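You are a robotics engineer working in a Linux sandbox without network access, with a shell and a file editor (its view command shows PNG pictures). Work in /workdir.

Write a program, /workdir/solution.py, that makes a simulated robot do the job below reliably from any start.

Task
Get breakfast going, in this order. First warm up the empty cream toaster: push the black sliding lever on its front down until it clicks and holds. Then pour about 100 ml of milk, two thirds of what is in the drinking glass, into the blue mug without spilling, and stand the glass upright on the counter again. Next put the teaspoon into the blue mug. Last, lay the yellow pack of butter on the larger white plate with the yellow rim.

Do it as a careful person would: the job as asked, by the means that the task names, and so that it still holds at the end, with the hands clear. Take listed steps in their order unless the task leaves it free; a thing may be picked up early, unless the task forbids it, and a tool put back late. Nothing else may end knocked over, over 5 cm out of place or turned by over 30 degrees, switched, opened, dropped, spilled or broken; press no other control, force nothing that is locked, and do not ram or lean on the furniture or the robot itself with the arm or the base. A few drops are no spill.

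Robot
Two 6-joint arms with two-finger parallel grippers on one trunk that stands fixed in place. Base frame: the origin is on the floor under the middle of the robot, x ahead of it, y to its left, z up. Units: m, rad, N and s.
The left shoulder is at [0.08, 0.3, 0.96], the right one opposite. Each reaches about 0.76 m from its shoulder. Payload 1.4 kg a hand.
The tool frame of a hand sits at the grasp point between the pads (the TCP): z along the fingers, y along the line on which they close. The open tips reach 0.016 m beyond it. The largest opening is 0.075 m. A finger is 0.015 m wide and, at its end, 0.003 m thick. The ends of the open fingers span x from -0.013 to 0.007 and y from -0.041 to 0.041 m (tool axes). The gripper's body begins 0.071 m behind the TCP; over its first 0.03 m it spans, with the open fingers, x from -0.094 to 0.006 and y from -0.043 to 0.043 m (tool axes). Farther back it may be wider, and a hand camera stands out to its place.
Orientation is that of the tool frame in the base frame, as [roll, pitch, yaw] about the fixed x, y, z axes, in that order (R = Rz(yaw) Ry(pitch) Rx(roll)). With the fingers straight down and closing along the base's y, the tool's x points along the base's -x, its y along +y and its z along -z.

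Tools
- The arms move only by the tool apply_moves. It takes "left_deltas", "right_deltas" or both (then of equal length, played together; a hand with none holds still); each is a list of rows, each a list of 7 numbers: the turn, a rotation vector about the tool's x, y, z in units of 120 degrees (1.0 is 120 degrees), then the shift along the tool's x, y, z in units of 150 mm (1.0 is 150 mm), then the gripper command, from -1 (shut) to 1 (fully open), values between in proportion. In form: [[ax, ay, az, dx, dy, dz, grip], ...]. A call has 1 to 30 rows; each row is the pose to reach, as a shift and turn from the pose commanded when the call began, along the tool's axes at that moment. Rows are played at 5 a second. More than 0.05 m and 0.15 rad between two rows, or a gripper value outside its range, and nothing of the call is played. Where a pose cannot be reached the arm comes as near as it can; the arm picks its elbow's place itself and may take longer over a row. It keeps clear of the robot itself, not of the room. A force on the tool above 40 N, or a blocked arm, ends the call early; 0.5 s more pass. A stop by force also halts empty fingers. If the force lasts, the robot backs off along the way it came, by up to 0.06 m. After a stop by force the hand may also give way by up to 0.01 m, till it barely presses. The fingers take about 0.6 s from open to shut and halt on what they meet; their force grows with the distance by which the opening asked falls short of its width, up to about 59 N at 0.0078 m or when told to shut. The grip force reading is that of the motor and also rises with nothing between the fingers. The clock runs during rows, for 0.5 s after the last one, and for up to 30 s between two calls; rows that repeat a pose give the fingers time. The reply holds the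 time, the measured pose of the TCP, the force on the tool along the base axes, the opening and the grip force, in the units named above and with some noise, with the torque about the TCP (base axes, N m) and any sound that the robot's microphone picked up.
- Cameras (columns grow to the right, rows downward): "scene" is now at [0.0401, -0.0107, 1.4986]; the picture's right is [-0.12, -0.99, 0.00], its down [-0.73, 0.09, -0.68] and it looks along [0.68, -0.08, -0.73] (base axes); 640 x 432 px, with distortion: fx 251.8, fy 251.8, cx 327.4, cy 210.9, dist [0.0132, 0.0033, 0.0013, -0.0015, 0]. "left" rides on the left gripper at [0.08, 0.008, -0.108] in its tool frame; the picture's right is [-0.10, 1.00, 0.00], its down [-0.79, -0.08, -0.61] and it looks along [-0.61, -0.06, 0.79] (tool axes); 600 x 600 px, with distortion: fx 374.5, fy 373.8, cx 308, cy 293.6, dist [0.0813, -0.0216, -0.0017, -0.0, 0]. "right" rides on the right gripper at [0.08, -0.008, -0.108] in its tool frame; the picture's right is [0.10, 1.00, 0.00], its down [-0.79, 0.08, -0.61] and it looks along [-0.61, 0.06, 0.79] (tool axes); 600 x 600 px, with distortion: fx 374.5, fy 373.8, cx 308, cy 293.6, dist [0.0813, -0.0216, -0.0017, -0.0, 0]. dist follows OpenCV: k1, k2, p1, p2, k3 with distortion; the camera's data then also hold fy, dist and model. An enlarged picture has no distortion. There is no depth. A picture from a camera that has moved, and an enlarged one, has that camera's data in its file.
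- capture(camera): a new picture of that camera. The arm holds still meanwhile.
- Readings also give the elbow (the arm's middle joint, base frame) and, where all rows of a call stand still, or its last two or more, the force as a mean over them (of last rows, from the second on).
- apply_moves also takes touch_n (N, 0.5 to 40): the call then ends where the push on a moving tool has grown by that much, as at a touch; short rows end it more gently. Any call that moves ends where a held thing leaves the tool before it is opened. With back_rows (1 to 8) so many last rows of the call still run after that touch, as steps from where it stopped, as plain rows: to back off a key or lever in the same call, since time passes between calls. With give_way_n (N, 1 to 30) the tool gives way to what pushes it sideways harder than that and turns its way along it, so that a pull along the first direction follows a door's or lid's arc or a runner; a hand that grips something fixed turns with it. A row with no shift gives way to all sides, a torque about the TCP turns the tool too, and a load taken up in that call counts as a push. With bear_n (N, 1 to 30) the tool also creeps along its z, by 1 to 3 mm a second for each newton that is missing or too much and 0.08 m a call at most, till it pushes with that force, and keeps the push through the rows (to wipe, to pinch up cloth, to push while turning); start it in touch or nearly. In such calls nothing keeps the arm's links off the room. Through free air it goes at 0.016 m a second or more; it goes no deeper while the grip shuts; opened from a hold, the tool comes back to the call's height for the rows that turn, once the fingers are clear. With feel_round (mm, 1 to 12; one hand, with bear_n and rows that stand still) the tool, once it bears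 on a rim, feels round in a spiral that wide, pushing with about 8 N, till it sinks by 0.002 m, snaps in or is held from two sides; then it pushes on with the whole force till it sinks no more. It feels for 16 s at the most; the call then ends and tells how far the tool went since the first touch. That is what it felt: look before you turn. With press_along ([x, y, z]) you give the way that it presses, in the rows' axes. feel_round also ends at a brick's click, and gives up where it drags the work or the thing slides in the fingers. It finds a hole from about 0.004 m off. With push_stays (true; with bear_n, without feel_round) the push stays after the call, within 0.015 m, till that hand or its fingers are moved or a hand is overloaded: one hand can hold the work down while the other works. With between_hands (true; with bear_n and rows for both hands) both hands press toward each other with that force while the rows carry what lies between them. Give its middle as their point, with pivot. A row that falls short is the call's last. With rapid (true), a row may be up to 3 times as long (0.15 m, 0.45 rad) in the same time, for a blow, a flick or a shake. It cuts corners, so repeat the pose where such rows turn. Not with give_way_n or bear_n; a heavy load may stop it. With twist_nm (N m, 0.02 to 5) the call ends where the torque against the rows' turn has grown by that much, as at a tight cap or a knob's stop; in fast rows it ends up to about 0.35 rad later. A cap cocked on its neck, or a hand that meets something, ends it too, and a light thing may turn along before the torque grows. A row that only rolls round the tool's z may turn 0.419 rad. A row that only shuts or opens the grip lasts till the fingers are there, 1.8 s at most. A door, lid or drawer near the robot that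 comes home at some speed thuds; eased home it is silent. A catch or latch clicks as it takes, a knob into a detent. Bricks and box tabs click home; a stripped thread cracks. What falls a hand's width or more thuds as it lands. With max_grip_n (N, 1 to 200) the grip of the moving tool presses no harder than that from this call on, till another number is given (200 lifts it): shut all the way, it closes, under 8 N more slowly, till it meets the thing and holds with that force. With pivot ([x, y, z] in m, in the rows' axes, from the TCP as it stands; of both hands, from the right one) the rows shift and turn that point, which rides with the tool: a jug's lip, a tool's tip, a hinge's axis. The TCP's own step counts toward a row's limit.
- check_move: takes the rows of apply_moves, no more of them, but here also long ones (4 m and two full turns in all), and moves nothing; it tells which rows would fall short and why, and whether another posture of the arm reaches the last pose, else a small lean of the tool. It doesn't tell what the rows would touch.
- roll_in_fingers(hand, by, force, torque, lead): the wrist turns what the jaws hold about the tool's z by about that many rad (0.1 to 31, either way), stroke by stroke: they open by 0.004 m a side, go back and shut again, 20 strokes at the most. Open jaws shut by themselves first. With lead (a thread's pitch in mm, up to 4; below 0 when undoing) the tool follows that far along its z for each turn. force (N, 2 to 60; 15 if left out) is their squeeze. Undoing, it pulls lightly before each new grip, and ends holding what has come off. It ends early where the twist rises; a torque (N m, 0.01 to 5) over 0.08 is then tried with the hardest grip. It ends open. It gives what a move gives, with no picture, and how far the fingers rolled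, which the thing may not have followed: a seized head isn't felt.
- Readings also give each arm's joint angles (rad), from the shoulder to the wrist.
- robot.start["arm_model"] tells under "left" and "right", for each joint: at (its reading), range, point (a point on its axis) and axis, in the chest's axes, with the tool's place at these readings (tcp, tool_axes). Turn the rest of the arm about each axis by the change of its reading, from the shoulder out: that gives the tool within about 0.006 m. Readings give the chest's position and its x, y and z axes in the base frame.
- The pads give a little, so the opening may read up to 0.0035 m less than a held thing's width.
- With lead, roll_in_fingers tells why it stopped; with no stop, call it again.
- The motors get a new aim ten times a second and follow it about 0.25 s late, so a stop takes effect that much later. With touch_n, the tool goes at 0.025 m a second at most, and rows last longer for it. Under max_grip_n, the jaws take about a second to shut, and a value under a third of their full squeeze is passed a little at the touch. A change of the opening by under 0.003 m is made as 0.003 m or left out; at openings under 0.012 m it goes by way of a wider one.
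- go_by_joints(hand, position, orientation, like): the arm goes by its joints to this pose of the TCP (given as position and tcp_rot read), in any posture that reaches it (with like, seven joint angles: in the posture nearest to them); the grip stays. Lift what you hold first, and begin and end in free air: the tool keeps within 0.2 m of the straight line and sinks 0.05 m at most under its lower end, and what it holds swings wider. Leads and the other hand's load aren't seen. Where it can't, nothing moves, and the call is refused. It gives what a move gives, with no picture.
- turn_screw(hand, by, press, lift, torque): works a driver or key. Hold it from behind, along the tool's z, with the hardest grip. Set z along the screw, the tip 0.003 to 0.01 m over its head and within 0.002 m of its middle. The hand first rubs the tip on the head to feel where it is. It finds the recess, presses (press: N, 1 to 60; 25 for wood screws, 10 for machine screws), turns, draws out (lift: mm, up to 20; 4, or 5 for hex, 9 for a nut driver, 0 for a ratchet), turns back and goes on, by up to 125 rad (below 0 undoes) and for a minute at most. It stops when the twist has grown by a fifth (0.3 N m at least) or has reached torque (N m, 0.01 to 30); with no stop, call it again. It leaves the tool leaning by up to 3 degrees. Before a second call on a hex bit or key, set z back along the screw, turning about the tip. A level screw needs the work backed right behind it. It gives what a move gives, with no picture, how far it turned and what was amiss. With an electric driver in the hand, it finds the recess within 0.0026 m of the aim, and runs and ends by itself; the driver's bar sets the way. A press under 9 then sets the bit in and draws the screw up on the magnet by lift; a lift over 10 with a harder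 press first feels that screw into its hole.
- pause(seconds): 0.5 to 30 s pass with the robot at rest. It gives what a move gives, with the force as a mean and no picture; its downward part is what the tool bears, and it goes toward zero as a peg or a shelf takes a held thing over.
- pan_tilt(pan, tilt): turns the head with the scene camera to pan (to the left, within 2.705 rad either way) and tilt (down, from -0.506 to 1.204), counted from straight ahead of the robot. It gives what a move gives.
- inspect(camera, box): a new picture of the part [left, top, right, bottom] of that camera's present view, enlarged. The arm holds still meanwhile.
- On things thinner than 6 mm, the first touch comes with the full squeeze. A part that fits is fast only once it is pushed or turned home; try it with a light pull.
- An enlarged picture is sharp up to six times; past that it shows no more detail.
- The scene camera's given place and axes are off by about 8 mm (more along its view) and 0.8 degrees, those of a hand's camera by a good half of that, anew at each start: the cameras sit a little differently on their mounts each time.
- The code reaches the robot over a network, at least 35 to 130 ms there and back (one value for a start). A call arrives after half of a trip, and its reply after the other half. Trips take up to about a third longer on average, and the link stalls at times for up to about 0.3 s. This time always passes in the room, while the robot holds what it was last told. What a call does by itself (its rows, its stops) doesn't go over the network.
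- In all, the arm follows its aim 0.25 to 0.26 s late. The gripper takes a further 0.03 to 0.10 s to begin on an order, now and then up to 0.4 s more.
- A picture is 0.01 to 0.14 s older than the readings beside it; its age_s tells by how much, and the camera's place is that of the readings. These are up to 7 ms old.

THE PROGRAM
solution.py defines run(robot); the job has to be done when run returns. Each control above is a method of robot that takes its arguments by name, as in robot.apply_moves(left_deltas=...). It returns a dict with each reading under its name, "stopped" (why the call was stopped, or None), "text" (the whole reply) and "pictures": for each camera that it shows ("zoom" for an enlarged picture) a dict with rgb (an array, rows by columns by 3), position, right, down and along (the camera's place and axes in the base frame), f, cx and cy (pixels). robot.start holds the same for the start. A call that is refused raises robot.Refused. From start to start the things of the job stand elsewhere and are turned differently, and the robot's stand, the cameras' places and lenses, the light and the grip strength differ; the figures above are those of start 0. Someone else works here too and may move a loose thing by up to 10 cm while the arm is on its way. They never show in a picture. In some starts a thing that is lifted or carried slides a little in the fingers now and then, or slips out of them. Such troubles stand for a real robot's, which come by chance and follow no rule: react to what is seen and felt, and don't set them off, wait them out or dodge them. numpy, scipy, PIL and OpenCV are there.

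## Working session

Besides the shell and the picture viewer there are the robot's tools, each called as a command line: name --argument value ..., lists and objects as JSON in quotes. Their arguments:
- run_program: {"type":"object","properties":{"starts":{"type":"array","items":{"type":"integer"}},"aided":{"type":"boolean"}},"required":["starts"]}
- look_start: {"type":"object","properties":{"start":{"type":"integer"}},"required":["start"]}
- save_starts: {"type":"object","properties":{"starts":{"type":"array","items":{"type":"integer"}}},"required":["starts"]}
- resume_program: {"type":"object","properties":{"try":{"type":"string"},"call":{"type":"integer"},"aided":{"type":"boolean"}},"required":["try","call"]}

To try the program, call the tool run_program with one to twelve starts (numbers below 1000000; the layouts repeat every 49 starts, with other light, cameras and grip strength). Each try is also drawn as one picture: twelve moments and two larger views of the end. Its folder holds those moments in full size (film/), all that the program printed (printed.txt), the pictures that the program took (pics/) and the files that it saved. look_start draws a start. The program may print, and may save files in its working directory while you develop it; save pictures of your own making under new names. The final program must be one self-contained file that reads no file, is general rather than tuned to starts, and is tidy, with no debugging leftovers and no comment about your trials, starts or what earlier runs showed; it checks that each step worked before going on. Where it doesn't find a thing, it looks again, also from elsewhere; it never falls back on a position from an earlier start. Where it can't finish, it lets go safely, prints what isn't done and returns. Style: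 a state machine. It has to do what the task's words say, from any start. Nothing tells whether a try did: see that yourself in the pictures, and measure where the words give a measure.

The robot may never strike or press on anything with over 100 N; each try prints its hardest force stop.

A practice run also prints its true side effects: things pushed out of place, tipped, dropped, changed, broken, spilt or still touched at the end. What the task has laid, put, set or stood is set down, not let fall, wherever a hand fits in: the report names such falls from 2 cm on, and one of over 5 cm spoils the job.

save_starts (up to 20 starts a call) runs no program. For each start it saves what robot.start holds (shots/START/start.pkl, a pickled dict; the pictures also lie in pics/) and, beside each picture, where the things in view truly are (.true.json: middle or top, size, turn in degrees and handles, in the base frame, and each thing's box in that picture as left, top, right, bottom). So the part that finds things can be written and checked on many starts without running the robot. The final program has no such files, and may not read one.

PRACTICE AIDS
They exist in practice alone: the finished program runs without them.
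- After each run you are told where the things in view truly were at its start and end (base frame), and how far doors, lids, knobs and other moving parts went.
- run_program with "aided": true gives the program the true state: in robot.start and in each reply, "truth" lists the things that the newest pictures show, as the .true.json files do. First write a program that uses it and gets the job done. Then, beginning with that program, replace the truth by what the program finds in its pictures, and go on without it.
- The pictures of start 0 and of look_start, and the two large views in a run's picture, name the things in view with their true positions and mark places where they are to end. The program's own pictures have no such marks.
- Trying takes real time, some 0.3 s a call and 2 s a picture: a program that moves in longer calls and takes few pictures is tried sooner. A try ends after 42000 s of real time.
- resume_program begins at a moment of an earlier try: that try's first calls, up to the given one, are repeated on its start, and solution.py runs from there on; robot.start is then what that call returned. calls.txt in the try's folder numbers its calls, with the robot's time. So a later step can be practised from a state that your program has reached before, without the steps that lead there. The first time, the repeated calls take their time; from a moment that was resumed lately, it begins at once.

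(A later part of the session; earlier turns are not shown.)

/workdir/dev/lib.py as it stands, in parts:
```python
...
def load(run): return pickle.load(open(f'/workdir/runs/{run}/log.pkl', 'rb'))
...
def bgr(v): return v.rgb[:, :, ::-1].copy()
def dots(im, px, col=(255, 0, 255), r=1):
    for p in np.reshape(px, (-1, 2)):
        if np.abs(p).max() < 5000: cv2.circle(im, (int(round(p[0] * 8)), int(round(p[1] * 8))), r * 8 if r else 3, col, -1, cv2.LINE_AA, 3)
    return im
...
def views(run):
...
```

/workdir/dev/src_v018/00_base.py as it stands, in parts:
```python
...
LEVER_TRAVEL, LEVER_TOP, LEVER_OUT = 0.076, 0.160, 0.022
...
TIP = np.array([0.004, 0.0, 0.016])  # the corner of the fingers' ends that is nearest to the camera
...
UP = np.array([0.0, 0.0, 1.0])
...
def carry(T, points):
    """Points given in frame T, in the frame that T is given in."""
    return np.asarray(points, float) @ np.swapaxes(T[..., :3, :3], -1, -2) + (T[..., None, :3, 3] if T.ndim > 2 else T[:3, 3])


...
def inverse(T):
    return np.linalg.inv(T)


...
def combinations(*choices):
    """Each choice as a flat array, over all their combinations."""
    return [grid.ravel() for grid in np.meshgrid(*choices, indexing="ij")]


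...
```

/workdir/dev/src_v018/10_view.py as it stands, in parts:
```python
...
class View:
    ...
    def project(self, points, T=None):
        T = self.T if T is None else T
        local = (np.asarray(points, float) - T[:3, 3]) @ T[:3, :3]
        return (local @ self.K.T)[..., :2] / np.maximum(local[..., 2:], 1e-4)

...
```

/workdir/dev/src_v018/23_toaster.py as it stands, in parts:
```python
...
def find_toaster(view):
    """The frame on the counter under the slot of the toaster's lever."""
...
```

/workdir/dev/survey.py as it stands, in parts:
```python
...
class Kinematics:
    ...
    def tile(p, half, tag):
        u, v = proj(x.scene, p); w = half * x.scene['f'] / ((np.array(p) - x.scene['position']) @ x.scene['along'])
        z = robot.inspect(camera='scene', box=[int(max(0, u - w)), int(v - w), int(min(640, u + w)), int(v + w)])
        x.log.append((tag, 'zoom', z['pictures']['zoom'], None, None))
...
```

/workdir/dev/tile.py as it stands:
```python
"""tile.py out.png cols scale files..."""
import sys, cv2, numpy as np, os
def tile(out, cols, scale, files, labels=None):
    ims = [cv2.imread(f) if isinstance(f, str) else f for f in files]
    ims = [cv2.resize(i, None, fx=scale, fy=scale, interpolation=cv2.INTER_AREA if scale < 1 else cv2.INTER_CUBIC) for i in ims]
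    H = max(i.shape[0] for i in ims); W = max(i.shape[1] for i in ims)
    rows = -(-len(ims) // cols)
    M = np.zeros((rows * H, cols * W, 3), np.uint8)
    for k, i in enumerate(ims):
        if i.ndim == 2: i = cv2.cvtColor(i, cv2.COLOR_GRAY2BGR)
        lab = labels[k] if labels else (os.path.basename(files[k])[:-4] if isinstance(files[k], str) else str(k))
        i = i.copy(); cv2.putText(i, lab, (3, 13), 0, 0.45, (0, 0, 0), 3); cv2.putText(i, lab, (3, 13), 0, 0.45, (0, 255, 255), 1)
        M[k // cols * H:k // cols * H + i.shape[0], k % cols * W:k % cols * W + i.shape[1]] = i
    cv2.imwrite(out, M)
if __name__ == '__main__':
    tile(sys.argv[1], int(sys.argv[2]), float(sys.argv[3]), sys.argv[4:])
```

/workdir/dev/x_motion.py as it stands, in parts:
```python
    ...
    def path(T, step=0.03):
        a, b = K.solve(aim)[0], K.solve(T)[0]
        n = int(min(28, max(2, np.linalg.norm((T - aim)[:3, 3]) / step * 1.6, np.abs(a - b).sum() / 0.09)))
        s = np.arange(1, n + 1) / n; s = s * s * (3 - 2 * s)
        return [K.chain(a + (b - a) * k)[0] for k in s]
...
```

run_program --starts '[24,19,4,55,56,14,3,15]' --aided true

```text
start 24: the program ran to its end; ended at 397 s after 212 calls; force stops 1, the hardest at 40 N; side effects: none; picture: runs/018_start24/film.png
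truly, at the start (base frame, m): toaster lever middle [0.811, 0.248, 1.016], slid to -0.0 (shut 0.0, open 0.076); drinking glass middle [0.543, -0.25, 0.945], turned 103.0 degrees; enamel mug middle [0.662, -0.239, 0.93], turned 178.0 degrees; teaspoon middle [0.553, 0.242, 0.897], turned 72.0 degrees; butter pack middle [0.644, 0.349, 0.91], turned -92.0 degrees; plate middle [0.63, 0.03, 0.899], turned 0.0 degrees; toaster browning dial middle [0.705, 0.207, 0.928], turned to 100.0 degrees (shut 0.0, open 250.0); enamel mug middle [0.593, -0.574, 0.93], turned 160.0 degrees; tea drawer middle [0.731, -0.385, 0.724], slid to 0.0 (shut 0.0, open 0.359); cutlery drawer middle [0.731, 0.158, 0.724], slid to 0.0 (shut 0.0, open 0.359); kettle switch middle [0.757, -0.113, 0.928], turned to 0.0 degrees (shut 0.0, open 14.0); coffee jug middle [0.792, -0.447, 0.996], turned 176.0 degrees
truly, at the end (base frame, m): toaster lever middle [0.811, 0.248, 1.016], slid to -0.0 (shut 0.0, open 0.076); drinking glass middle [0.542, -0.25, 0.945], turned 103.0 degrees; enamel mug middle [0.662, -0.238, 0.93], turned 179.0 degrees; butter pack middle [0.669, 0.323, 0.91], turned -116.0 degrees; plate middle [0.63, 0.03, 0.899], turned 0.0 degrees; enamel mug middle [0.593, -0.574, 0.93], turned 160.0 degrees
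truly, parts that move: toaster lever slides from 0 (shut) to 76 (open) mm: -0 at the start, -0 to 75.4 on the way, -0 at the end; toaster browning dial turns from 0 (shut) to 250 (open) degrees: 100 at the start, 100 to 100 on the way, 100 at the end; tea drawer slides from 0 (shut) to 359 (open) mm: 0 at the start, 0 to 0 on the way, 0 at the end; cutlery drawer slides from 0 (shut) to 359 (open) mm: 0 at the start, 0 to 0 on the way, 0 at the end; kettle switch turns from 0 (shut) to 14 (open) degrees: 0 at the start, 0 to 0 on the way, 0 at the end; toaster cancel button slides from 0 (shut) to 2 (open) mm: -0 at the start, -0 to -0 on the way, -0 at the end; kettle lid turns from 0 (shut) to 82 (open) degrees: -0 at the start, -0 to -0 on the way, -0 at the end; coffee machine switch turns from -7 (shut) to 7 (open) degrees: -7 at the start, -7 to -7 on the way, -7 at the end
[30 stopped: stopped in row 3 (left hand): the force on the tool passed its limit at 40 N (the readings are from after the stop); the commanded pose is now the measured one] glass 67.6 slid 7 left 53/53 slid 9 dark 6 [82 heard: pop] spoon 4.8 pass 2.4 dark 41 butter 68.0 take_butter: the butter slipped out of the fingers
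butter 66.0 take_butter: the butter slipped out of the fingers
butter 66.0 take_butter: the butter slipped out of the fingers
butter 68.0 lay_on_plate: the butter slipped out of the fingers
butter 67.2 take_butter: the butter slipped out of the fingers
turn_butter: there is no way to take the butter
Not done: lay the butter on the plate
lost 4/45

start 19: the program ran to its end; ended at 471 s after 245 calls; force stops 0; side effects: none; picture: runs/018_start19/film.png
truly, at the start (base frame, m): toaster lever middle [0.811, 0.198, 1.016], slid to -0.0 (shut 0.0, open 0.076); drinking glass middle [0.639, -0.21, 0.945], turned 101.0 degrees; enamel mug middle [0.611, -0.418, 0.93], turned -83.0 degrees; breakfast counter top [0.82, -1.25, 0.89], turned -90.0 degrees; teaspoon middle [0.588, 0.215, 0.897], turned -6.0 degrees; butter pack middle [0.628, 0.332, 0.91], turned 158.0 degrees; plate middle [0.63, -0.02, 0.899], turned 0.0 degrees; toaster browning dial middle [0.705, 0.157, 0.928], turned to 100.0 degrees (shut 0.0, open 250.0); kettle switch middle [0.757, -0.163, 0.928], turned to 0.0 degrees (shut 0.0, open 14.0); enamel mug middle [0.593, -0.624, 0.93], turned 160.0 degrees; tea drawer middle [0.731, -0.435, 0.724], slid to 0.0 (shut 0.0, open 0.359); cutlery drawer middle [0.731, 0.108, 0.724], slid to 0.0 (shut 0.0, open 0.359)
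truly, at the end (base frame, m): toaster lever middle [0.811, 0.198, 1.016], slid to -0.0 (shut 0.0, open 0.076); drinking glass middle [0.64, -0.209, 0.945], turned 104.0 degrees; enamel mug middle [0.611, -0.418, 0.93], turned -83.0 degrees; breakfast counter top [0.82, -1.25, 0.89], turned -90.0 degrees; teaspoon middle [0.59, -0.403, 0.952], turned -17.0 degrees; butter pack middle [0.629, -0.02, 0.914], turned 149.0 degrees; plate middle [0.63, -0.02, 0.899], turned 0.0 degrees; enamel mug middle [0.593, -0.624, 0.93], turned 160.0 degrees
truly, parts that move: toaster lever slides from 0 (shut) to 76 (open) mm: -0 at the start, -0 to 76 on the way, -0 at the end; toaster browning dial turns from 0 (shut) to 250 (open) degrees: 100 at the start, 100 to 100 on the way, 100 at the end; kettle switch turns from 0 (shut) to 14 (open) degrees: 0 at the start, 0 to 0 on the way, 0 at the end; tea drawer slides from 0 (shut) to 359 (open) mm: 0 at the start, 0 to 0 on the way, 0 at the end; cutlery drawer slides from 0 (shut) to 359 (open) mm: 0 at the start, 0 to 0 on the way, 0 at the end; toaster cancel button slides from 0 (shut) to 2 (open) mm: -0 at the start, -0 to -0 on the way, -0 at the end; kettle lid turns from 0 (shut) to 82 (open) degrees: -0 at the start, -0 to -0 on the way, -0 at the end; coffee machine switch turns from -7 (shut) to 7 (open) degrees: -7 at the start, -7 to -7 on the way, -7 at the end
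glass 67.8 left 55/53 dark 27 [79 heard: pop] spoon 1.9 pass_spoon: the right hand missed the spoon's handle
dark 30 spoon 1.9 pass_spoon: the right hand missed the spoon's handle
dark 23 spoon 4.9 pass 2.4 dark 102 butter 60.5 lost 3/49

start 4: the program ran to its end; ended at 277 s after 147 calls; force stops 0; side effects: none; picture: runs/018_start4/film.png
truly, at the start (base frame, m): toaster lever middle [0.761, 0.148, 1.016], slid to -0.0 (shut 0.0, open 0.076); drinking glass middle [0.492, -0.263, 0.945], turned 177.0 degrees; enamel mug middle [0.586, -0.38, 0.93], turned 75.0 degrees; teaspoon middle [0.509, 0.175, 0.897], turned 174.0 degrees; butter pack middle [0.538, 0.309, 0.91], turned -172.0 degrees; plate middle [0.58, -0.07, 0.899], turned 0.0 degrees; toaster browning dial middle [0.655, 0.107, 0.928], turned to 100.0 degrees (shut 0.0, open 250.0); cutlery drawer middle [0.681, 0.058, 0.724], slid to 0.0 (shut 0.0, open 0.359); kettle switch middle [0.707, -0.213, 0.928], turned to 0.0 degrees (shut 0.0, open 14.0); toaster middle [0.792, 0.151, 0.985], turned -84.0 degrees; tea drawer middle [0.681, -0.485, 0.724], slid to 0.0 (shut 0.0, open 0.359)
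truly, at the end (base frame, m): toaster lever middle [0.761, 0.148, 1.016], slid to -0.0 (shut 0.0, open 0.076); drinking glass middle [0.499, -0.263, 0.945], turned 177.0 degrees; enamel mug middle [0.586, -0.38, 0.93], turned 75.0 degrees; teaspoon middle [0.594, -0.399, 0.948], turned -176.0 degrees; butter pack middle [0.586, -0.073, 0.914], turned 149.0 degrees; plate middle [0.58, -0.07, 0.899], turned 0.0 degrees; enamel mug middle [0.543, -0.674, 0.93], turned 160.0 degrees
truly, parts that move: toaster lever slides from 0 (shut) to 76 (open) mm: -0 at the start, -0 to 76 on the way, -0 at the end; toaster browning dial turns from 0 (shut) to 250 (open) degrees: 100 at the start, 100 to 100 on the way, 100 at the end; cutlery drawer slides from 0 (shut) to 359 (open) mm: 0 at the start, 0 to 0 on the way, 0 at the end; kettle switch turns from 0 (shut) to 14 (open) degrees: 0 at the start, 0 to 0 on the way, 0 at the end; tea drawer slides from 0 (shut) to 359 (open) mm: 0 at the start, 0 to 0 on the way, 0 at the end; toaster cancel button slides from 0 (shut) to 2 (open) mm: -0 at the start, -0 to -0 on the way, -0 at the end; kettle lid turns from 0 (shut) to 82 (open) degrees: -0 at the start, -0 to -0 on the way, -0 at the end; coffee machine switch turns from -7 (shut) to 7 (open) degrees: -7 at the start, -7 to -7 on the way, -7 at the end
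glass 66.5 left 54/53 slid 8 dark 14 [80 heard: pop] spoon 5.0 pass 2.6 dark 235 butter 60.4 lost 3/32

start 55: the program ran to its end; ended at 451 s after 249 calls; force stops 3, the hardest at 173 N; side effects: none; picture: runs/018_start55/film.png
truly, at the start (base frame, m): toaster lever middle [0.761, 0.198, 1.016], slid to -0.0 (shut 0.0, open 0.076); drinking glass middle [0.559, -0.278, 0.945], turned -121.0 degrees; enamel mug middle [0.565, -0.402, 0.93], turned -88.0 degrees; breakfast counter top [0.77, -1.25, 0.89], turned -90.0 degrees; teaspoon middle [0.527, 0.208, 0.897], turned 175.0 degrees; butter pack middle [0.575, 0.31, 0.91], turned -76.0 degrees; plate middle [0.58, -0.02, 0.899], turned 0.0 degrees; toaster browning dial middle [0.655, 0.157, 0.928], turned to 100.0 degrees (shut 0.0, open 250.0); kettle switch middle [0.707, -0.163, 0.928], turned to 0.0 degrees (shut 0.0, open 14.0); tea drawer middle [0.681, -0.435, 0.724], slid to 0.0 (shut 0.0, open 0.359); enamel mug middle [0.543, -0.624, 0.93], turned 160.0 degrees; cutlery drawer middle [0.681, 0.108, 0.724], slid to 0.0 (shut 0.0, open 0.359); toaster middle [0.792, 0.201, 0.985], turned -84.0 degrees; coffee jug middle [0.742, -0.497, 0.996], turned 176.0 degrees; kettle middle [0.807, -0.163, 1.004], turned -104.0 degrees
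truly, at the end (base frame, m): toaster lever middle [0.765, 0.203, 1.016], slid to -0.0 (shut 0.0, open 0.076); drinking glass middle [0.557, -0.279, 0.945], turned -121.0 degrees; enamel mug middle [0.565, -0.402, 0.93], turned -88.0 degrees; breakfast counter top [0.77, -1.25, 0.89], turned -90.0 degrees; butter pack middle [0.581, -0.021, 0.914], turned -31.0 degrees; plate middle [0.58, -0.02, 0.899], turned 0.0 degrees; enamel mug middle [0.543, -0.624, 0.93], turned 160.0 degrees; coffee machine switch middle [0.681, -0.551, 0.908], turned to -7.0 degrees (shut -7.0, open 7.0)
truly, parts that move: toaster lever slides from 0 (shut) to 76 (open) mm: -0 at the start, -0 to 76 on the way, -0 at the end; toaster browning dial turns from 0 (shut) to 250 (open) degrees: 100 at the start, 100 to 100 on the way, 100 at the end; kettle switch turns from 0 (shut) to 14 (open) degrees: 0 at the start, 0 to 0 on the way, 0 at the end; tea drawer slides from 0 (shut) to 359 (open) mm: 0 at the start, 0 to 0 on the way, 0 at the end; cutlery drawer slides from 0 (shut) to 359 (open) mm: 0 at the start, 0 to 0 on the way, 0 at the end; toaster cancel button slides from 0 (shut) to 2 (open) mm: -0 at the start, -0 to -0 on the way, -0 at the end; kettle lid turns from 0 (shut) to 82 (open) degrees: -0 at the start, -0 to -0 on the way, -0 at the end; coffee machine switch turns from -7 (shut) to 7 (open) degrees: -7 at the start, -7 to -7 on the way, -7 at the end
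[29 stopped: stopped in row 3 (left hand): the force on the tool passed its limit at 42 N (the readings are from after the stop); the commanded pose is now the measured one] press_lever: the left arm fell short: out of its reach
recover: the left arm fell short: out of its reach
[60 stopped: stopped in row 5 (left hand): the force on the tool passed its limit at 173 N (the readings are from after the stop); the commanded pose is now the measured one] press_lever: the left arm fell short: out of its reach
recover: the left arm fell short: out of its reach
[91 stopped: stopped in row 5 (left hand): the force on the tool passed its limit at 50 N (the readings are from after the stop); the commanded pose is now the measured one] glass 67.3 left 54/53 [165 heard: pop] dark 29 spoon 5.5 pass 2.6 dark 87 butter 64.5 lost 1/41

start 56: the program ran to its end; ended at 283 s after 146 calls; force stops 0; side effects: none; picture: runs/018_start56/film.png
truly, at the start (base frame, m): toaster lever middle [0.811, 0.148, 1.016], slid to -0.0 (shut 0.0, open 0.076); drinking glass middle [0.551, -0.257, 0.945], turned 114.0 degrees; enamel mug middle [0.68, -0.337, 0.93], turned -69.0 degrees; teaspoon middle [0.562, 0.102, 0.897], turned -15.0 degrees; butter pack middle [0.561, 0.298, 0.91], turned -142.0 degrees; plate middle [0.63, -0.07, 0.899], turned 0.0 degrees; toaster browning dial middle [0.705, 0.107, 0.928], turned to 100.0 degrees (shut 0.0, open 250.0); kettle switch middle [0.757, -0.213, 0.928], turned to 0.0 degrees (shut 0.0, open 14.0); tea drawer middle [0.731, -0.485, 0.724], slid to 0.0 (shut 0.0, open 0.359); enamel mug middle [0.593, -0.674, 0.93], turned 160.0 degrees; cutlery drawer middle [0.731, 0.058, 0.724], slid to 0.0 (shut 0.0, open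 0.359)
truly, at the end (base frame, m): toaster lever middle [0.811, 0.148, 1.016], slid to -0.0 (shut 0.0, open 0.076); drinking glass middle [0.55, -0.258, 0.945], turned 113.0 degrees; enamel mug middle [0.68, -0.337, 0.93], turned -69.0 degrees; teaspoon middle [0.659, -0.318, 0.948], turned -22.0 degrees; butter pack middle [0.636, -0.069, 0.914], turned 149.0 degrees; plate middle [0.63, -0.07, 0.899], turned 0.0 degrees; enamel mug middle [0.593, -0.674, 0.93], turned 160.0 degrees
truly, parts that move: toaster lever slides from 0 (shut) to 76 (open) mm: -0 at the start, -0 to 75.9 on the way, -0 at the end; toaster browning dial turns from 0 (shut) to 250 (open) degrees: 100 at the start, 100 to 100 on the way, 100 at the end; kettle switch turns from 0 (shut) to 14 (open) degrees: 0 at the start, 0 to 0 on the way, 0 at the end; tea drawer slides from 0 (shut) to 359 (open) mm: 0 at the start, 0 to 0 on the way, 0 at the end; cutlery drawer slides from 0 (shut) to 359 (open) mm: 0 at the start, 0 to 0 on the way, 0 at the end; toaster cancel button slides from 0 (shut) to 2 (open) mm: -0 at the start, -0 to -0 on the way, -0 at the end; kettle lid turns from 0 (shut) to 82 (open) degrees: -0 at the start, -0 to -0 on the way, -0 at the end; coffee machine switch turns from -7 (shut) to 7 (open) degrees: -7 at the start, -7 to -7 on the way, -7 at the end
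glass 64.4 left 53/53 dark 8 [76 heard: pop] spoon 5.1 pass 2.7 dark 43 butter 60.5 lost 5/31

start 14: the program ran to its end; ended at 998 s after 531 calls; force stops 0; side effects: none; picture: runs/018_start14/film.png
truly, at the start (base frame, m): toaster lever middle [0.811, 0.248, 1.016], slid to -0.0 (shut 0.0, open 0.076); drinking glass middle [0.565, -0.165, 0.945], turned 78.0 degrees; enamel mug middle [0.555, -0.274, 0.93], turned -172.0 degrees; breakfast counter top [0.82, -1.2, 0.89], turned -90.0 degrees; teaspoon middle [0.588, 0.274, 0.897], turned -55.0 degrees; butter pack middle [0.595, 0.405, 0.91], turned -84.0 degrees; plate middle [0.63, 0.03, 0.899], turned 0.0 degrees; toaster browning dial middle [0.705, 0.207, 0.928], turned to 100.0 degrees (shut 0.0, open 250.0); enamel mug middle [0.593, -0.574, 0.93], turned 160.0 degrees; tea drawer middle [0.731, -0.385, 0.724], slid to 0.0 (shut 0.0, open 0.359); cutlery drawer middle [0.731, 0.158, 0.724], slid to 0.0 (shut 0.0, open 0.359); kettle switch middle [0.757, -0.113, 0.928], turned to 0.0 degrees (shut 0.0, open 14.0); coffee jug middle [0.792, -0.447, 0.996], turned 176.0 degrees
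truly, at the end (base frame, m): toaster lever middle [0.811, 0.248, 1.016], slid to -0.0 (shut 0.0, open 0.076); drinking glass middle [0.57, -0.164, 0.945], turned 78.0 degrees; enamel mug middle [0.555, -0.274, 0.93], turned -172.0 degrees; teaspoon middle [0.551, -0.281, 0.955], turned -3.0 degrees; butter pack middle [0.595, 0.097, 0.922], turned 177.0 degrees; plate middle [0.63, 0.03, 0.899], turned 0.0 degrees; enamel mug middle [0.593, -0.574, 0.93], turned 160.0 degrees
truly, parts that move: toaster lever slides from 0 (shut) to 76 (open) mm: -0 at the start, -0 to 76 on the way, -0 at the end; toaster browning dial turns from 0 (shut) to 250 (open) degrees: 100 at the start, 100 to 100 on the way, 100 at the end; tea drawer slides from 0 (shut) to 359 (open) mm: 0 at the start, 0 to 0 on the way, 0 at the end; cutlery drawer slides from 0 (shut) to 359 (open) mm: 0 at the start, 0 to 0 on the way, 0 at the end; kettle switch turns from 0 (shut) to 14 (open) degrees: 0 at the start, 0 to 0 on the way, 0 at the end; toaster cancel button slides from 0 (shut) to 2 (open) mm: -0 at the start, -0 to -0 on the way, -0 at the end; kettle lid turns from 0 (shut) to 82 (open) degrees: -0 at the start, -0 to -0 on the way, -0 at the end; coffee machine switch turns from -7 (shut) to 7 (open) degrees: -7 at the start, -7 to -7 on the way, -7 at the end
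glass 65.8 left 53/53 slid 7 dark 29 [80 heard: pop] take_spoon: the fingers missed the spoon
dark 30 take_spoon: the spoon is not seen where it was
dark 31 spoon 5.0 pass 2.5 dark 118 butter 68.4 take_butter: the butter slipped out of the fingers
butter 67.2 lay_on_plate: the butter slipped out of the fingers
take_butter: the butter is not seen where it was
take_butter: the butter is not seen where it was
next_step: the butter is not to be seen
next_step: the butter is not to be seen
next_step: the butter is not to be seen
next_step: the butter is not to be seen
next_step: the butter is not to be seen
next_step: the butter is not to be seen
next_step: the butter is not to be seen
next_step: the butter is not to be seen
Not done: lay the butter on the plate
lost 2/98

start 3: the program ran to its end; ended at 423 s after 220 calls; force stops 2, the hardest at 76 N; side effects: none; picture: runs/018_start3/film.png
truly, at the start (base frame, m): toaster lever middle [0.761, 0.198, 1.016], slid to -0.0 (shut 0.0, open 0.076); drinking glass middle [0.599, -0.202, 0.945], turned -160.0 degrees; enamel mug middle [0.502, -0.405, 0.93], turned 160.0 degrees; teaspoon middle [0.522, 0.184, 0.897], turned 54.0 degrees; butter pack middle [0.525, 0.351, 0.91], turned 31.0 degrees; plate middle [0.58, -0.02, 0.899], turned 0.0 degrees; kettle switch middle [0.707, -0.163, 0.928], turned to 0.0 degrees (shut 0.0, open 14.0); tea drawer middle [0.681, -0.435, 0.724], slid to 0.0 (shut 0.0, open 0.359); toaster cancel button middle [0.653, 0.217, 0.928], slid to -0.0 (shut 0.0, open 0.002); enamel mug middle [0.543, -0.624, 0.93], turned 160.0 degrees; toaster browning dial middle [0.655, 0.157, 0.928], turned to 100.0 degrees (shut 0.0, open 250.0); coffee jug middle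 [0.742, -0.497, 0.996], turned 176.0 degrees; kettle middle [0.807, -0.163, 1.004], turned -104.0 degrees; kettle base middle [0.814, -0.133, 0.901], turned -104.0 degrees
truly, at the end (base frame, m): toaster lever middle [0.772, 0.202, 1.016], slid to -0.0 (shut 0.0, open 0.076); drinking glass middle [0.602, -0.2, 0.945], turned -163.0 degrees; enamel mug middle [0.502, -0.405, 0.93], turned 160.0 degrees; teaspoon middle [0.505, -0.409, 0.948], turned -31.0 degrees; butter pack middle [0.584, -0.025, 0.914], turned -31.0 degrees; plate middle [0.58, -0.02, 0.899], turned 0.0 degrees; enamel mug middle [0.543, -0.624, 0.93], turned 160.0 degrees
truly, parts that move: toaster lever slides from 0 (shut) to 76 (open) mm: -0 at the start, -0 to 76 on the way, -0 at the end; kettle switch turns from 0 (shut) to 14 (open) degrees: 0 at the start, 0 to 0 on the way, 0 at the end; tea drawer slides from 0 (shut) to 359 (open) mm: 0 at the start, 0 to 0 on the way, 0 at the end; toaster cancel button slides from 0 (shut) to 2 (open) mm: -0 at the start, -0 to -0 on the way, -0 at the end; toaster browning dial turns from 0 (shut) to 250 (open) degrees: 100 at the start, 100 to 100 on the way, 100 at the end; cutlery drawer slides from 0 (shut) to 359 (open) mm: 0 at the start, 0 to 0 on the way, 0 at the end; kettle lid turns from 0 (shut) to 82 (open) degrees: -0 at the start, -0 to -0 on the way, -0 at the end; coffee machine switch turns from -7 (shut) to 7 (open) degrees: -7 at the start, -7 to -7 on the way, -7 at the end
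[28 stopped: stopped in row 5 (left hand): the force on the tool passed its limit at 76 N (the readings are from after the stop); the commanded pose is now the measured one] press_lever: the left arm fell short: out of its reach
recover: the left arm fell short: out of its reach
[61 stopped: stopped in row 5 (left hand): the force on the tool passed its limit at 40 N (the readings are from after the stop); the commanded pose is now the measured one] press_lever: the left arm fell short: out of its reach
recover: the left arm fell short: out of its reach
glass 67.2 left 52/53 [136 heard: pop] dark 68 spoon 5.0 pass 2.7 dark 151 butter 61.1 lost 2/40

start 15: the program ran to its end; ended at 374 s after 201 calls; force stops 1, the hardest at 40 N; side effects: none; picture: runs/018_start15/film.png
truly, at the start (base frame, m): toaster lever middle [0.761, 0.148, 1.016], slid to -0.0 (shut 0.0, open 0.076); drinking glass middle [0.515, -0.258, 0.945], turned 90.0 degrees; enamel mug middle [0.564, -0.474, 0.93], turned -133.0 degrees; teaspoon middle [0.5, 0.138, 0.897], turned -174.0 degrees; butter pack middle [0.578, 0.288, 0.91], turned 89.0 degrees; plate middle [0.58, -0.07, 0.899], turned 0.0 degrees; toaster browning dial middle [0.655, 0.107, 0.928], turned to 100.0 degrees (shut 0.0, open 250.0); cutlery drawer middle [0.681, 0.058, 0.724], slid to 0.0 (shut 0.0, open 0.359); kettle switch middle [0.707, -0.213, 0.928], turned to 0.0 degrees (shut 0.0, open 14.0); toaster middle [0.792, 0.151, 0.985], turned -84.0 degrees; tea drawer middle [0.681, -0.485, 0.724], slid to 0.0 (shut 0.0, open 0.359); enamel mug middle [0.543, -0.674, 0.93], turned 160.0 degrees
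truly, at the end (base frame, m): toaster lever middle [0.769, 0.147, 1.016], slid to -0.0 (shut 0.0, open 0.076); drinking glass middle [0.514, -0.257, 0.945], turned 90.0 degrees; enamel mug middle [0.564, -0.474, 0.93], turned -133.0 degrees; butter pack middle [0.567, -0.063, 0.914], turned 139.0 degrees; plate middle [0.58, -0.07, 0.899], turned 0.0 degrees; enamel mug middle [0.543, -0.674, 0.93], turned 160.0 degrees
truly, parts that move: toaster lever slides from 0 (shut) to 76 (open) mm: -0 at the start, -0 to 76 on the way, -0 at the end; toaster browning dial turns from 0 (shut) to 250 (open) degrees: 100 at the start, 100 to 100 on the way, 100 at the end; cutlery drawer slides from 0 (shut) to 359 (open) mm: 0 at the start, 0 to 0 on the way, 0 at the end; kettle switch turns from 0 (shut) to 14 (open) degrees: 0 at the start, 0 to 0 on the way, 0 at the end; tea drawer slides from 0 (shut) to 359 (open) mm: 0 at the start, 0 to 0 on the way, 0 at the end; toaster cancel button slides from 0 (shut) to 2 (open) mm: -0 at the start, -0 to -0 on the way, -0 at the end; kettle lid turns from 0 (shut) to 82 (open) degrees: -0 at the start, -0 to -0 on the way, -0 at the end; coffee machine switch turns from -7 (shut) to 7 (open) degrees: -7 at the start, -7 to -7 on the way, -7 at the end
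twice(18,18) twice(9,9) [45 stopped: stopped in row 5 (left hand): the force on the tool passed its limit at 40 N (the readings are from after the stop); the commanded pose is now the measured one] press_lever: the left arm fell short: out of its reach
recover: the left arm fell short: out of its reach
glass 67.4 left 57/53 [123 heard: pop] dark 23 twice(11,11) spoon 5.5 pass 2.9 dark 99 twice(16,16) twice(4,2) butter 65.4 lost 4/36
```

```bash
cd /workdir; cat > /tmp/t64.py <<'EOF'
import sys; sys.path.insert(0,'/workdir/dev')
from lib import *
import re
def val(t,k):
    m=re.search(k+r': (\[.*?\])',t); return np.array(eval(m.group(1))) if m else None
for run in sys.argv[1:]:
    C=pickle.load(open(f'runs/{run}/calls.pkl','rb')); print(run); n=0
    for c in C:
        if c['name']=='apply_moves' and ('press_lever' in c['by'] or 'recover' in c['by']) and 'ready' not in c['by'] and 'left_deltas' in c['kw']:
            t=c['text']; d=np.array(c['kw']['left_deltas'])[-1]; q=val(t,'left_joint angles')
            print(c['n'],[b for b in c['by'] if b not in('g','run','<module>')][-3:-1],'d',(d[3:6]*150).round().astype(int),'pos',val(t,'left_position'),'rot',val(t,'left_tcp_rot').round(2),'F',val(t,'left_contact_force'),'q',q[[1,3,4]].round(2),*[l[:40] for l in t.splitlines() if 'stopped' in l or 'heard' in l])
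            n+=1
            if n>int(__import__('os').environ.get('N',24)): break
EOF
N=34 python3 /tmp/t64.py 018_start55; N=14 python3 /tmp/t64.py 018_start4
```

```text
018_start55
14 ['press_lever', 'grip'] d [0 0 0] pos [0.4971 0.0462 0.9733] rot [3.14 0.44 2.61] F [-3.7  2.7 -0.8] q [0.72 0.88 1.09]
15 ['follow', 'glide'] d [-50 157 -89] pos [0.5841 0.1731 1.0654] rot [-3.13  1.   -2.99] F [ 1.7 -0.9  0.1] q [0.4  1.27 0.52]
17 ['follow', 'glide'] d [-35   2  41] pos [0.6344 0.1864 1.0826] rot [-3.09  1.02 -2.93] F [-7.   0.9 -4.1] q [0.62 0.9  0.65]
19 ['press_lever', 'settle'] d [ 4 -1  4] pos [0.6365 0.1845 1.0755] rot [-3.11  1.01 -2.95] F [-5.9  2.  -2.8] q [0.64 0.89 0.65]
20 ['press_lever'] d [21  1 13] pos [0.6467 0.183  1.0679] rot [-3.04  1.06 -2.89] F [ 4.9 -1.5  4. ] q [0.61 1.01 0.49]
21 ['press_lever'] d [26  4  5] pos [0.6474 0.1825 1.0635] rot [-3.02  1.08 -2.88] F [ 8.3 -1.6  7.3] q [0.59 1.08 0.43]
22 ['press_lever'] d [27  4  6] pos [0.6465 0.1816 1.0622] rot [-3.01  1.09 -2.86] F [3.  0.2 5.7] q [0.58 1.1  0.4 ]
23 ['press_lever'] d [26  4  9] pos [0.6458 0.1813 1.0599] rot [-3.02  1.08 -2.87] F [-1.8  1.5  5.6] q [0.58 1.1  0.42]
24 ['press_lever'] d [24  3 11] pos [0.6459 0.1823 1.0586] rot [-3.03  1.08 -2.88] F [ 1.1  0.1 12.5] q [0.58 1.09 0.42]
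25 ['press_lever'] d [24  1 13] pos [0.6466 0.1824 1.0571] rot [-3.05  1.07 -2.89] F [-0.6  0.2 15.6] q [0.59 1.08 0.43]
26 ['press_lever'] d [23  0 14] pos [0.6479 0.1821 1.0534] rot [-3.07  1.07 -2.91] F [-2.2  0.7 18.7] q [0.6  1.09 0.42]
27 ['press_lever'] d [23  0 15] pos [0.6526 0.1834 1.0459] rot [-3.07  1.09 -2.91] F [-5.6  0.3 20.2] q [0.61 1.11 0.37]
28 ['press_lever'] d [27 -1 14] pos [0.6528 0.1815 1.0442] rot [-3.06  1.09 -2.91] F [-4.4 -1.5 25.7] q [0.6  1.13 0.35]
29 ['press_lever'] d [26  0 16] pos [0.6545 0.1761 1.0554] rot [-3.02  1.13 -2.89] F [-2.1 -1.1  5.5] q [0.58 1.15 0.31] stopped in row 3 (left hand): the force 
30 ['follow', 'glide'] d [ -4  11 -20] pos [0.6406 0.185  1.0681] rot [-3.08  1.02 -2.93] F [-5.8  2.  -0.3] q [0.62 0.95 0.59]
31 ['follow', 'glide'] d [ 15   0 -45] pos [0.5937 0.1813 1.0572] rot [-3.12  0.96 -2.98] F [ 4.8 -0.8  1. ] q [0.46 1.2  0.58]
32 ['follow', 'glide'] d [ 204  384 -206] pos [0.2498 0.518  1.0061] rot [ 3.06  0.24 -2.24] F [ 2.5  1.4 -0.1] q [0.02 1.69 1.2 ]
34 ['press_lever', 'grip'] d [0 0 0] pos [0.2498 0.518  1.0061] rot [ 3.06  0.24 -2.24] F [2.7 1.1 1.6] q [0.02 1.69 1.2 ]
35 ['follow', 'glide'] d [  42 -467  -90] pos [0.5821 0.1819 1.0516] rot [ 3.14  0.94 -2.99] F [-7.5  2.6 -3.9] q [0.43 1.25 0.58]
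37 ['follow', 'glide'] d [-32  -4  38] pos [0.6206 0.1835 1.0599] rot [ 3.12  0.91 -3.01] F [-11.2   1.7  -1.8] q [0.65 0.86 0.77]
39 ['press_lever', 'settle'] d [-18   0   3] pos [0.6213 0.1841 1.0605] rot [ 3.12  0.92 -3.01] F [-10.3   0.3   1.2] q [0.64 0.88 0.74]
40 ['follow', 'glide'] d [ 243  378 -212] pos [0.2813 0.5067 0.9599] rot [-3.06  0.32 -2.17] F [2.9 1.  1.3] q [-0.02  1.92  0.92]
41 ['follow', 'glide'] d [  0  23 -45] pos [0.2526 0.5079 0.9966] rot [-3.14  0.26 -2.22] F [-0.4 -0.6 -2.3] q [-0.03  1.78  1.13]
43 ['press_lever', 'grip'] d [0 0 0] pos [0.2526 0.508  0.9968] rot [-3.14  0.27 -2.21] F [-0.1 -0.9 -1.7] q [-0.03  1.78  1.13]
44 ['follow', 'glide'] d [  36 -465  -89] pos [0.5845 0.1844 1.0747] rot [-3.11  0.96 -2.97] F [-4.4  2.4 -1.8] q [0.42 1.2  0.61]
46 ['follow', 'glide'] d [-33  -3  37] pos [0.6343 0.1857 1.0871] rot [-3.09  0.98 -2.95] F [-7.7  1.5 -4.8] q [0.67 0.77 0.76]
48 ['press_lever', 'settle'] d [6 3 7] pos [0.6363 0.1881 1.0804] rot [-3.1   0.97 -2.96] F [-4.9  0.5 -1.7] q [0.68 0.77 0.76]
49 ['press_lever', 'settle'] d [2 1 3] pos [0.637  0.19   1.0782] rot [-3.1   0.97 -2.96] F [-0.2 -0.7  1.3] q [0.68 0.78 0.75]
50 ['press_lever', 'settle'] d [1 0 1] pos [0.6373 0.1899 1.0769] rot [-3.11  0.96 -2.98] F [-0.8 -0.8  1.4] q [0.68 0.78 0.75]
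51 ['press_lever'] d [20  0 15] pos [0.6494 0.187  1.0666] rot [-3.06  1.03 -2.93] F [ 4.3 -2.   5.4] q [0.64 0.94 0.56]
52 ['press_lever'] d [27  4  5] pos [0.6488 0.1869 1.0638] rot [-3.04  1.04 -2.91] F [ 3.6 -0.2  5.3] q [0.62 0.99 0.52]
53 ['press_lever'] d [26  4  7] pos [0.6477 0.1868 1.0616] rot [-3.04  1.04 -2.91] F [-1.5 -0.6  4.3] q [0.61 1.02 0.5 ]
54 ['press_lever'] d [25  3 10] pos [0.6475 0.1864 1.0602] rot [-3.04  1.04 -2.91] F [ 1.7  0.3 10.6] q [0.62 1.01 0.5 ]
55 ['press_lever'] d [24  2 12] pos [0.6476 0.1867 1.0586] rot [-3.06  1.03 -2.92] F [-0.7 -0.9 13.1] q [0.62 1.   0.51]
56 ['press_lever'] d [23  1 14] pos [0.6473 0.1864 1.056 ] rot [-3.07  1.04 -2.93] F [-2.7 -1.7 17.2] q [0.62 1.02 0.5 ]
018_start4
14 ['press_lever', 'grip'] d [0 0 0] pos [0.4984 0.0012 0.965 ] rot [-3.14  0.53  2.54] F [0.7 0.7 0.9] q [0.74 0.91 0.96]
15 ['follow', 'glide'] d [-51 156 -91] pos [0.5878 0.1245 1.0589] rot [ 3.12  1.   -3.05] F [ 5.1 -3.8  2.3] q [0.49 1.17 0.55]
17 ['follow', 'glide'] d [-34   4  40] pos [0.6375 0.1371 1.0782] rot [-3.12  1.03 -2.99] F [-6.3  2.9 -2.2] q [0.71 0.76 0.69]
19 ['press_lever', 'settle'] d [4 1 4] pos [0.6384 0.1383 1.074 ] rot [-3.13  1.03 -2.99] F [-3.6  0.3 -1.3] q [0.72 0.77 0.69]
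20 ['press_lever', 'settle'] d [2 0 2] pos [0.6391 0.1395 1.0726] rot [-3.13  1.02 -3.  ] F [-2.4  1.1 -0.3] q [0.72 0.77 0.69]
21 ['press_lever', 'settle'] d [ 1 -1  1] pos [0.6391 0.1389 1.0684] rot [ 3.14  1.02 -3.01] F [-4.3  2.2 -1.7] q [0.72 0.77 0.69]
22 ['press_lever', 'settle'] d [-2  0 -1] pos [0.6391 0.1383 1.0691] rot [ 3.14  1.02 -3.01] F [-6.7  2.7 -3.4] q [0.73 0.76 0.7 ]
23 ['press_lever'] d [21  0 13] pos [0.6491 0.1351 1.0628] rot [-3.07  1.08 -2.94] F [ 6.1 -1.8  4.4] q [0.68 0.92 0.52]
24 ['press_lever'] d [26  5  5] pos [0.6448 0.1377 1.0519] rot [-3.09  1.07 -2.96] F [ 4.1 -1.5  4.8] q [0.66 0.99 0.48]
25 ['press_lever'] d [24  1 10] pos [0.6425 0.1384 1.0371] rot [-3.12  1.05 -2.98] F [ 4.1 -1.2  6.7] q [0.66 1.03 0.46]
26 ['press_lever'] d [22 -1 13] pos [0.6428 0.1383 1.0245] rot [-3.12  1.04 -2.98] F [ 2.1 -2.1  8.2] q [0.66 1.08 0.42]
27 ['press_lever'] d [22 -1 13] pos [0.6428 0.1368 1.0108] rot [-3.12  1.04 -2.99] F [-2.6  1.6  8.2] q [0.66 1.13 0.36]
28 ['press_lever'] d [21  0 14] pos [0.6432 0.1337 0.9853] rot [-3.13  1.03 -3.  ] F [-0.6 -1.   9.8] q [0.68 1.19 0.3 ]
29 ['press_lever'] d [14  4  8] pos [0.6432 0.1335 0.9842] rot [-3.1   1.05 -2.98] F [-5.7  0.1  8.8] q [0.66 1.25 0.23]
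30 ['press_lever'] d [13  4  8] pos [0.6434 0.1344 0.9836] rot [-3.1   1.05 -2.97] F [-3.3 -1.8 12.9] q [0.66 1.25 0.23]
```

```bash
cd /workdir && cat src/23_toaster.py; cat > /tmp/t65.py <<'EOF'
import sys; sys.path.insert(0,'/workdir/dev')
from lib import *
ims=[];names=[]
for run in sys.argv[1:]:
    L=views(run); T=None; k=0
    for i,e in enumerate(L):
        if e['by']=='toaster_is_on':
            f=find_toaster(e['view']); T=f if f is not None else T
        if e['by']=='press_lever' and k<2:
            k+=1; v=e['view']; im=bgr(v)
            box=np.column_stack(combinations([0,LEVER_OUT],np.linspace(-0.018,0.018,7),[LEVER_TOP-0.012,LEVER_TOP]))
            dots(im,v.project(carry(T,box)),r=1); dots(im,v.project(carry(T,np.outer(np.linspace(0.075,0.15,12),UP))),(0,255,0),1)
            dots(im,v.project(carry(e['pose'],TIP)),(0,255,255),2)
            tip=carry(inverse(T)@e['pose'],TIP)
            ims.append(im[60:420,120:480][::-1,::-1].copy()); names.append('%s %d %s %s'%(run[9:],i,'' if e['located'] else 'LOST',np.int32(1000*tip)))
tile('/tmp/a.png',4,1.2,ims,names)
EOF
python3 /tmp/t65.py 018_start55 018_start3 018_start15 018_start24 018_start4 018_start56
```

```text
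def toaster_marks():
    """For the slot, the dial and the button: points on them and on the cream beside them. The toaster's x is out of its front."""
    marks = [([[0, 0, h] for h in heights], [[0, y, h] for h in heights for y in (-0.008, 0.008)]) for heights in ((0.1, 0.11), (0.118, 0.126))]
    ring = circle(1, 0, 8)[:, [2, 0, 1]]
    marks.append((0.008 * ring + [0.001, 0.0295, 0.037], 0.017 * ring[:5] + [0, 0.0295, 0.037]))
    marks.append((0.003 * ring + [0, -0.030, 0.037], 0.011 * ring + [0, -0.030, 0.037]))
    return marks


def contrast_of(view, image, marks, T):
    """How much darker each mark is than what is beside it, with the marks carried by the frames T."""
    levels = [[sample(image, view.project(carry(T, points))) for points in mark] for mark in marks]
    return np.array([(np.sort(light)[..., :3].mean(-1) - dark.mean(-1)) / (light.mean(-1) + 20) for dark, light in levels])


def find_toaster(view):
    """The frame on the counter under the slot of the toaster's lever."""
    marks = toaster_marks()
    x, y, yaw = combinations(np.arange(0.5, 0.86, 0.005), np.arange(-0.1, 0.5, 0.003), degrees(150, 210, 20))
    frames = pose(np.column_stack([x, y, np.full(len(x), COUNTER)]), turn(np.outer(yaw, UP)))
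    contrast = contrast_of(view, blur(view.grey, 0.002 / view.pixel_size(on_counter((0.68, 0.2), 0.1))), marks, frames)
    best = (contrast.min(0) + contrast.mean(0)).argmax()
    toaster, contrast = seat_toaster([view], frames[best])
    return toaster if contrast > 0.35 else None


def seat_toaster(views, toaster):
    """The toaster's frame that fits its marks best, and the contrast of the faintest one in the first view."""
    marks, x = toaster_marks(), np.array([*toaster[:2, 3], bearing(toaster[:3, 0])])
    for width in (0.004, 0.002):
        images = [blur(view.grey, width / view.pixel_size(toaster[:3, 3] + 0.1 * UP)) for view in views]
        shown = [[mark for mark in marks if view.shows(view.project(carry(toaster, mark[1]))).all()] or marks for view in views]
        cost = lambda x: -sum(contrast_of(*seen, lying(x)).sum() for seen in zip(views, images, shown))
        x = simplex(cost, x, [width, width, 0.1]).x
    return lying(x), contrast_of(views[0], views[0].grey, shown[0], lying(x)).min()


def lever_drop(view, toaster):
    """How far the lever is down, or None if it doesn't show."""
    drops = np.arange(-0.01, LEVER_TRAVEL + 0.012, 0.001)
    knob = [[x, y, LEVER_TOP + h] for y in (-0.01, 0.01) for x, h in ((0.002, -0.001), (0.01, -0.001), (0.018, -0.003), (0.02, -0.009))]
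    beside = [[0.01, y, LEVER_TOP + h] for y in (-0.025, 0.025) for h in (0.002, -0.003, -0.008)]
    contrast = contrast_of(view, view.grey, [(knob, beside)], pose(np.outer(-drops, UP)) @ toaster)[0]
    return np.median(drops[contrast > 0.9 * contrast.max()]) if contrast.max() > 0.3 else None
```

```bash
cd /workdir; ls; wc -l src/*; ls /tmp/a.png
```

```text
dev
pics
runs
shots
solution.py
src
start0
   144 src/00_base.py
   204 src/10_view.py
    42 src/20_plate.py
    68 src/21_spoon.py
   192 src/22_solids.py
    46 src/23_toaster.py
   113 src/30_kin.py
   123 src/40_room.py
   274 src/50_arm.py
   248 src/60_plans.py
   491 src/70_job.py
  1945 total
/tmp/a.png
```

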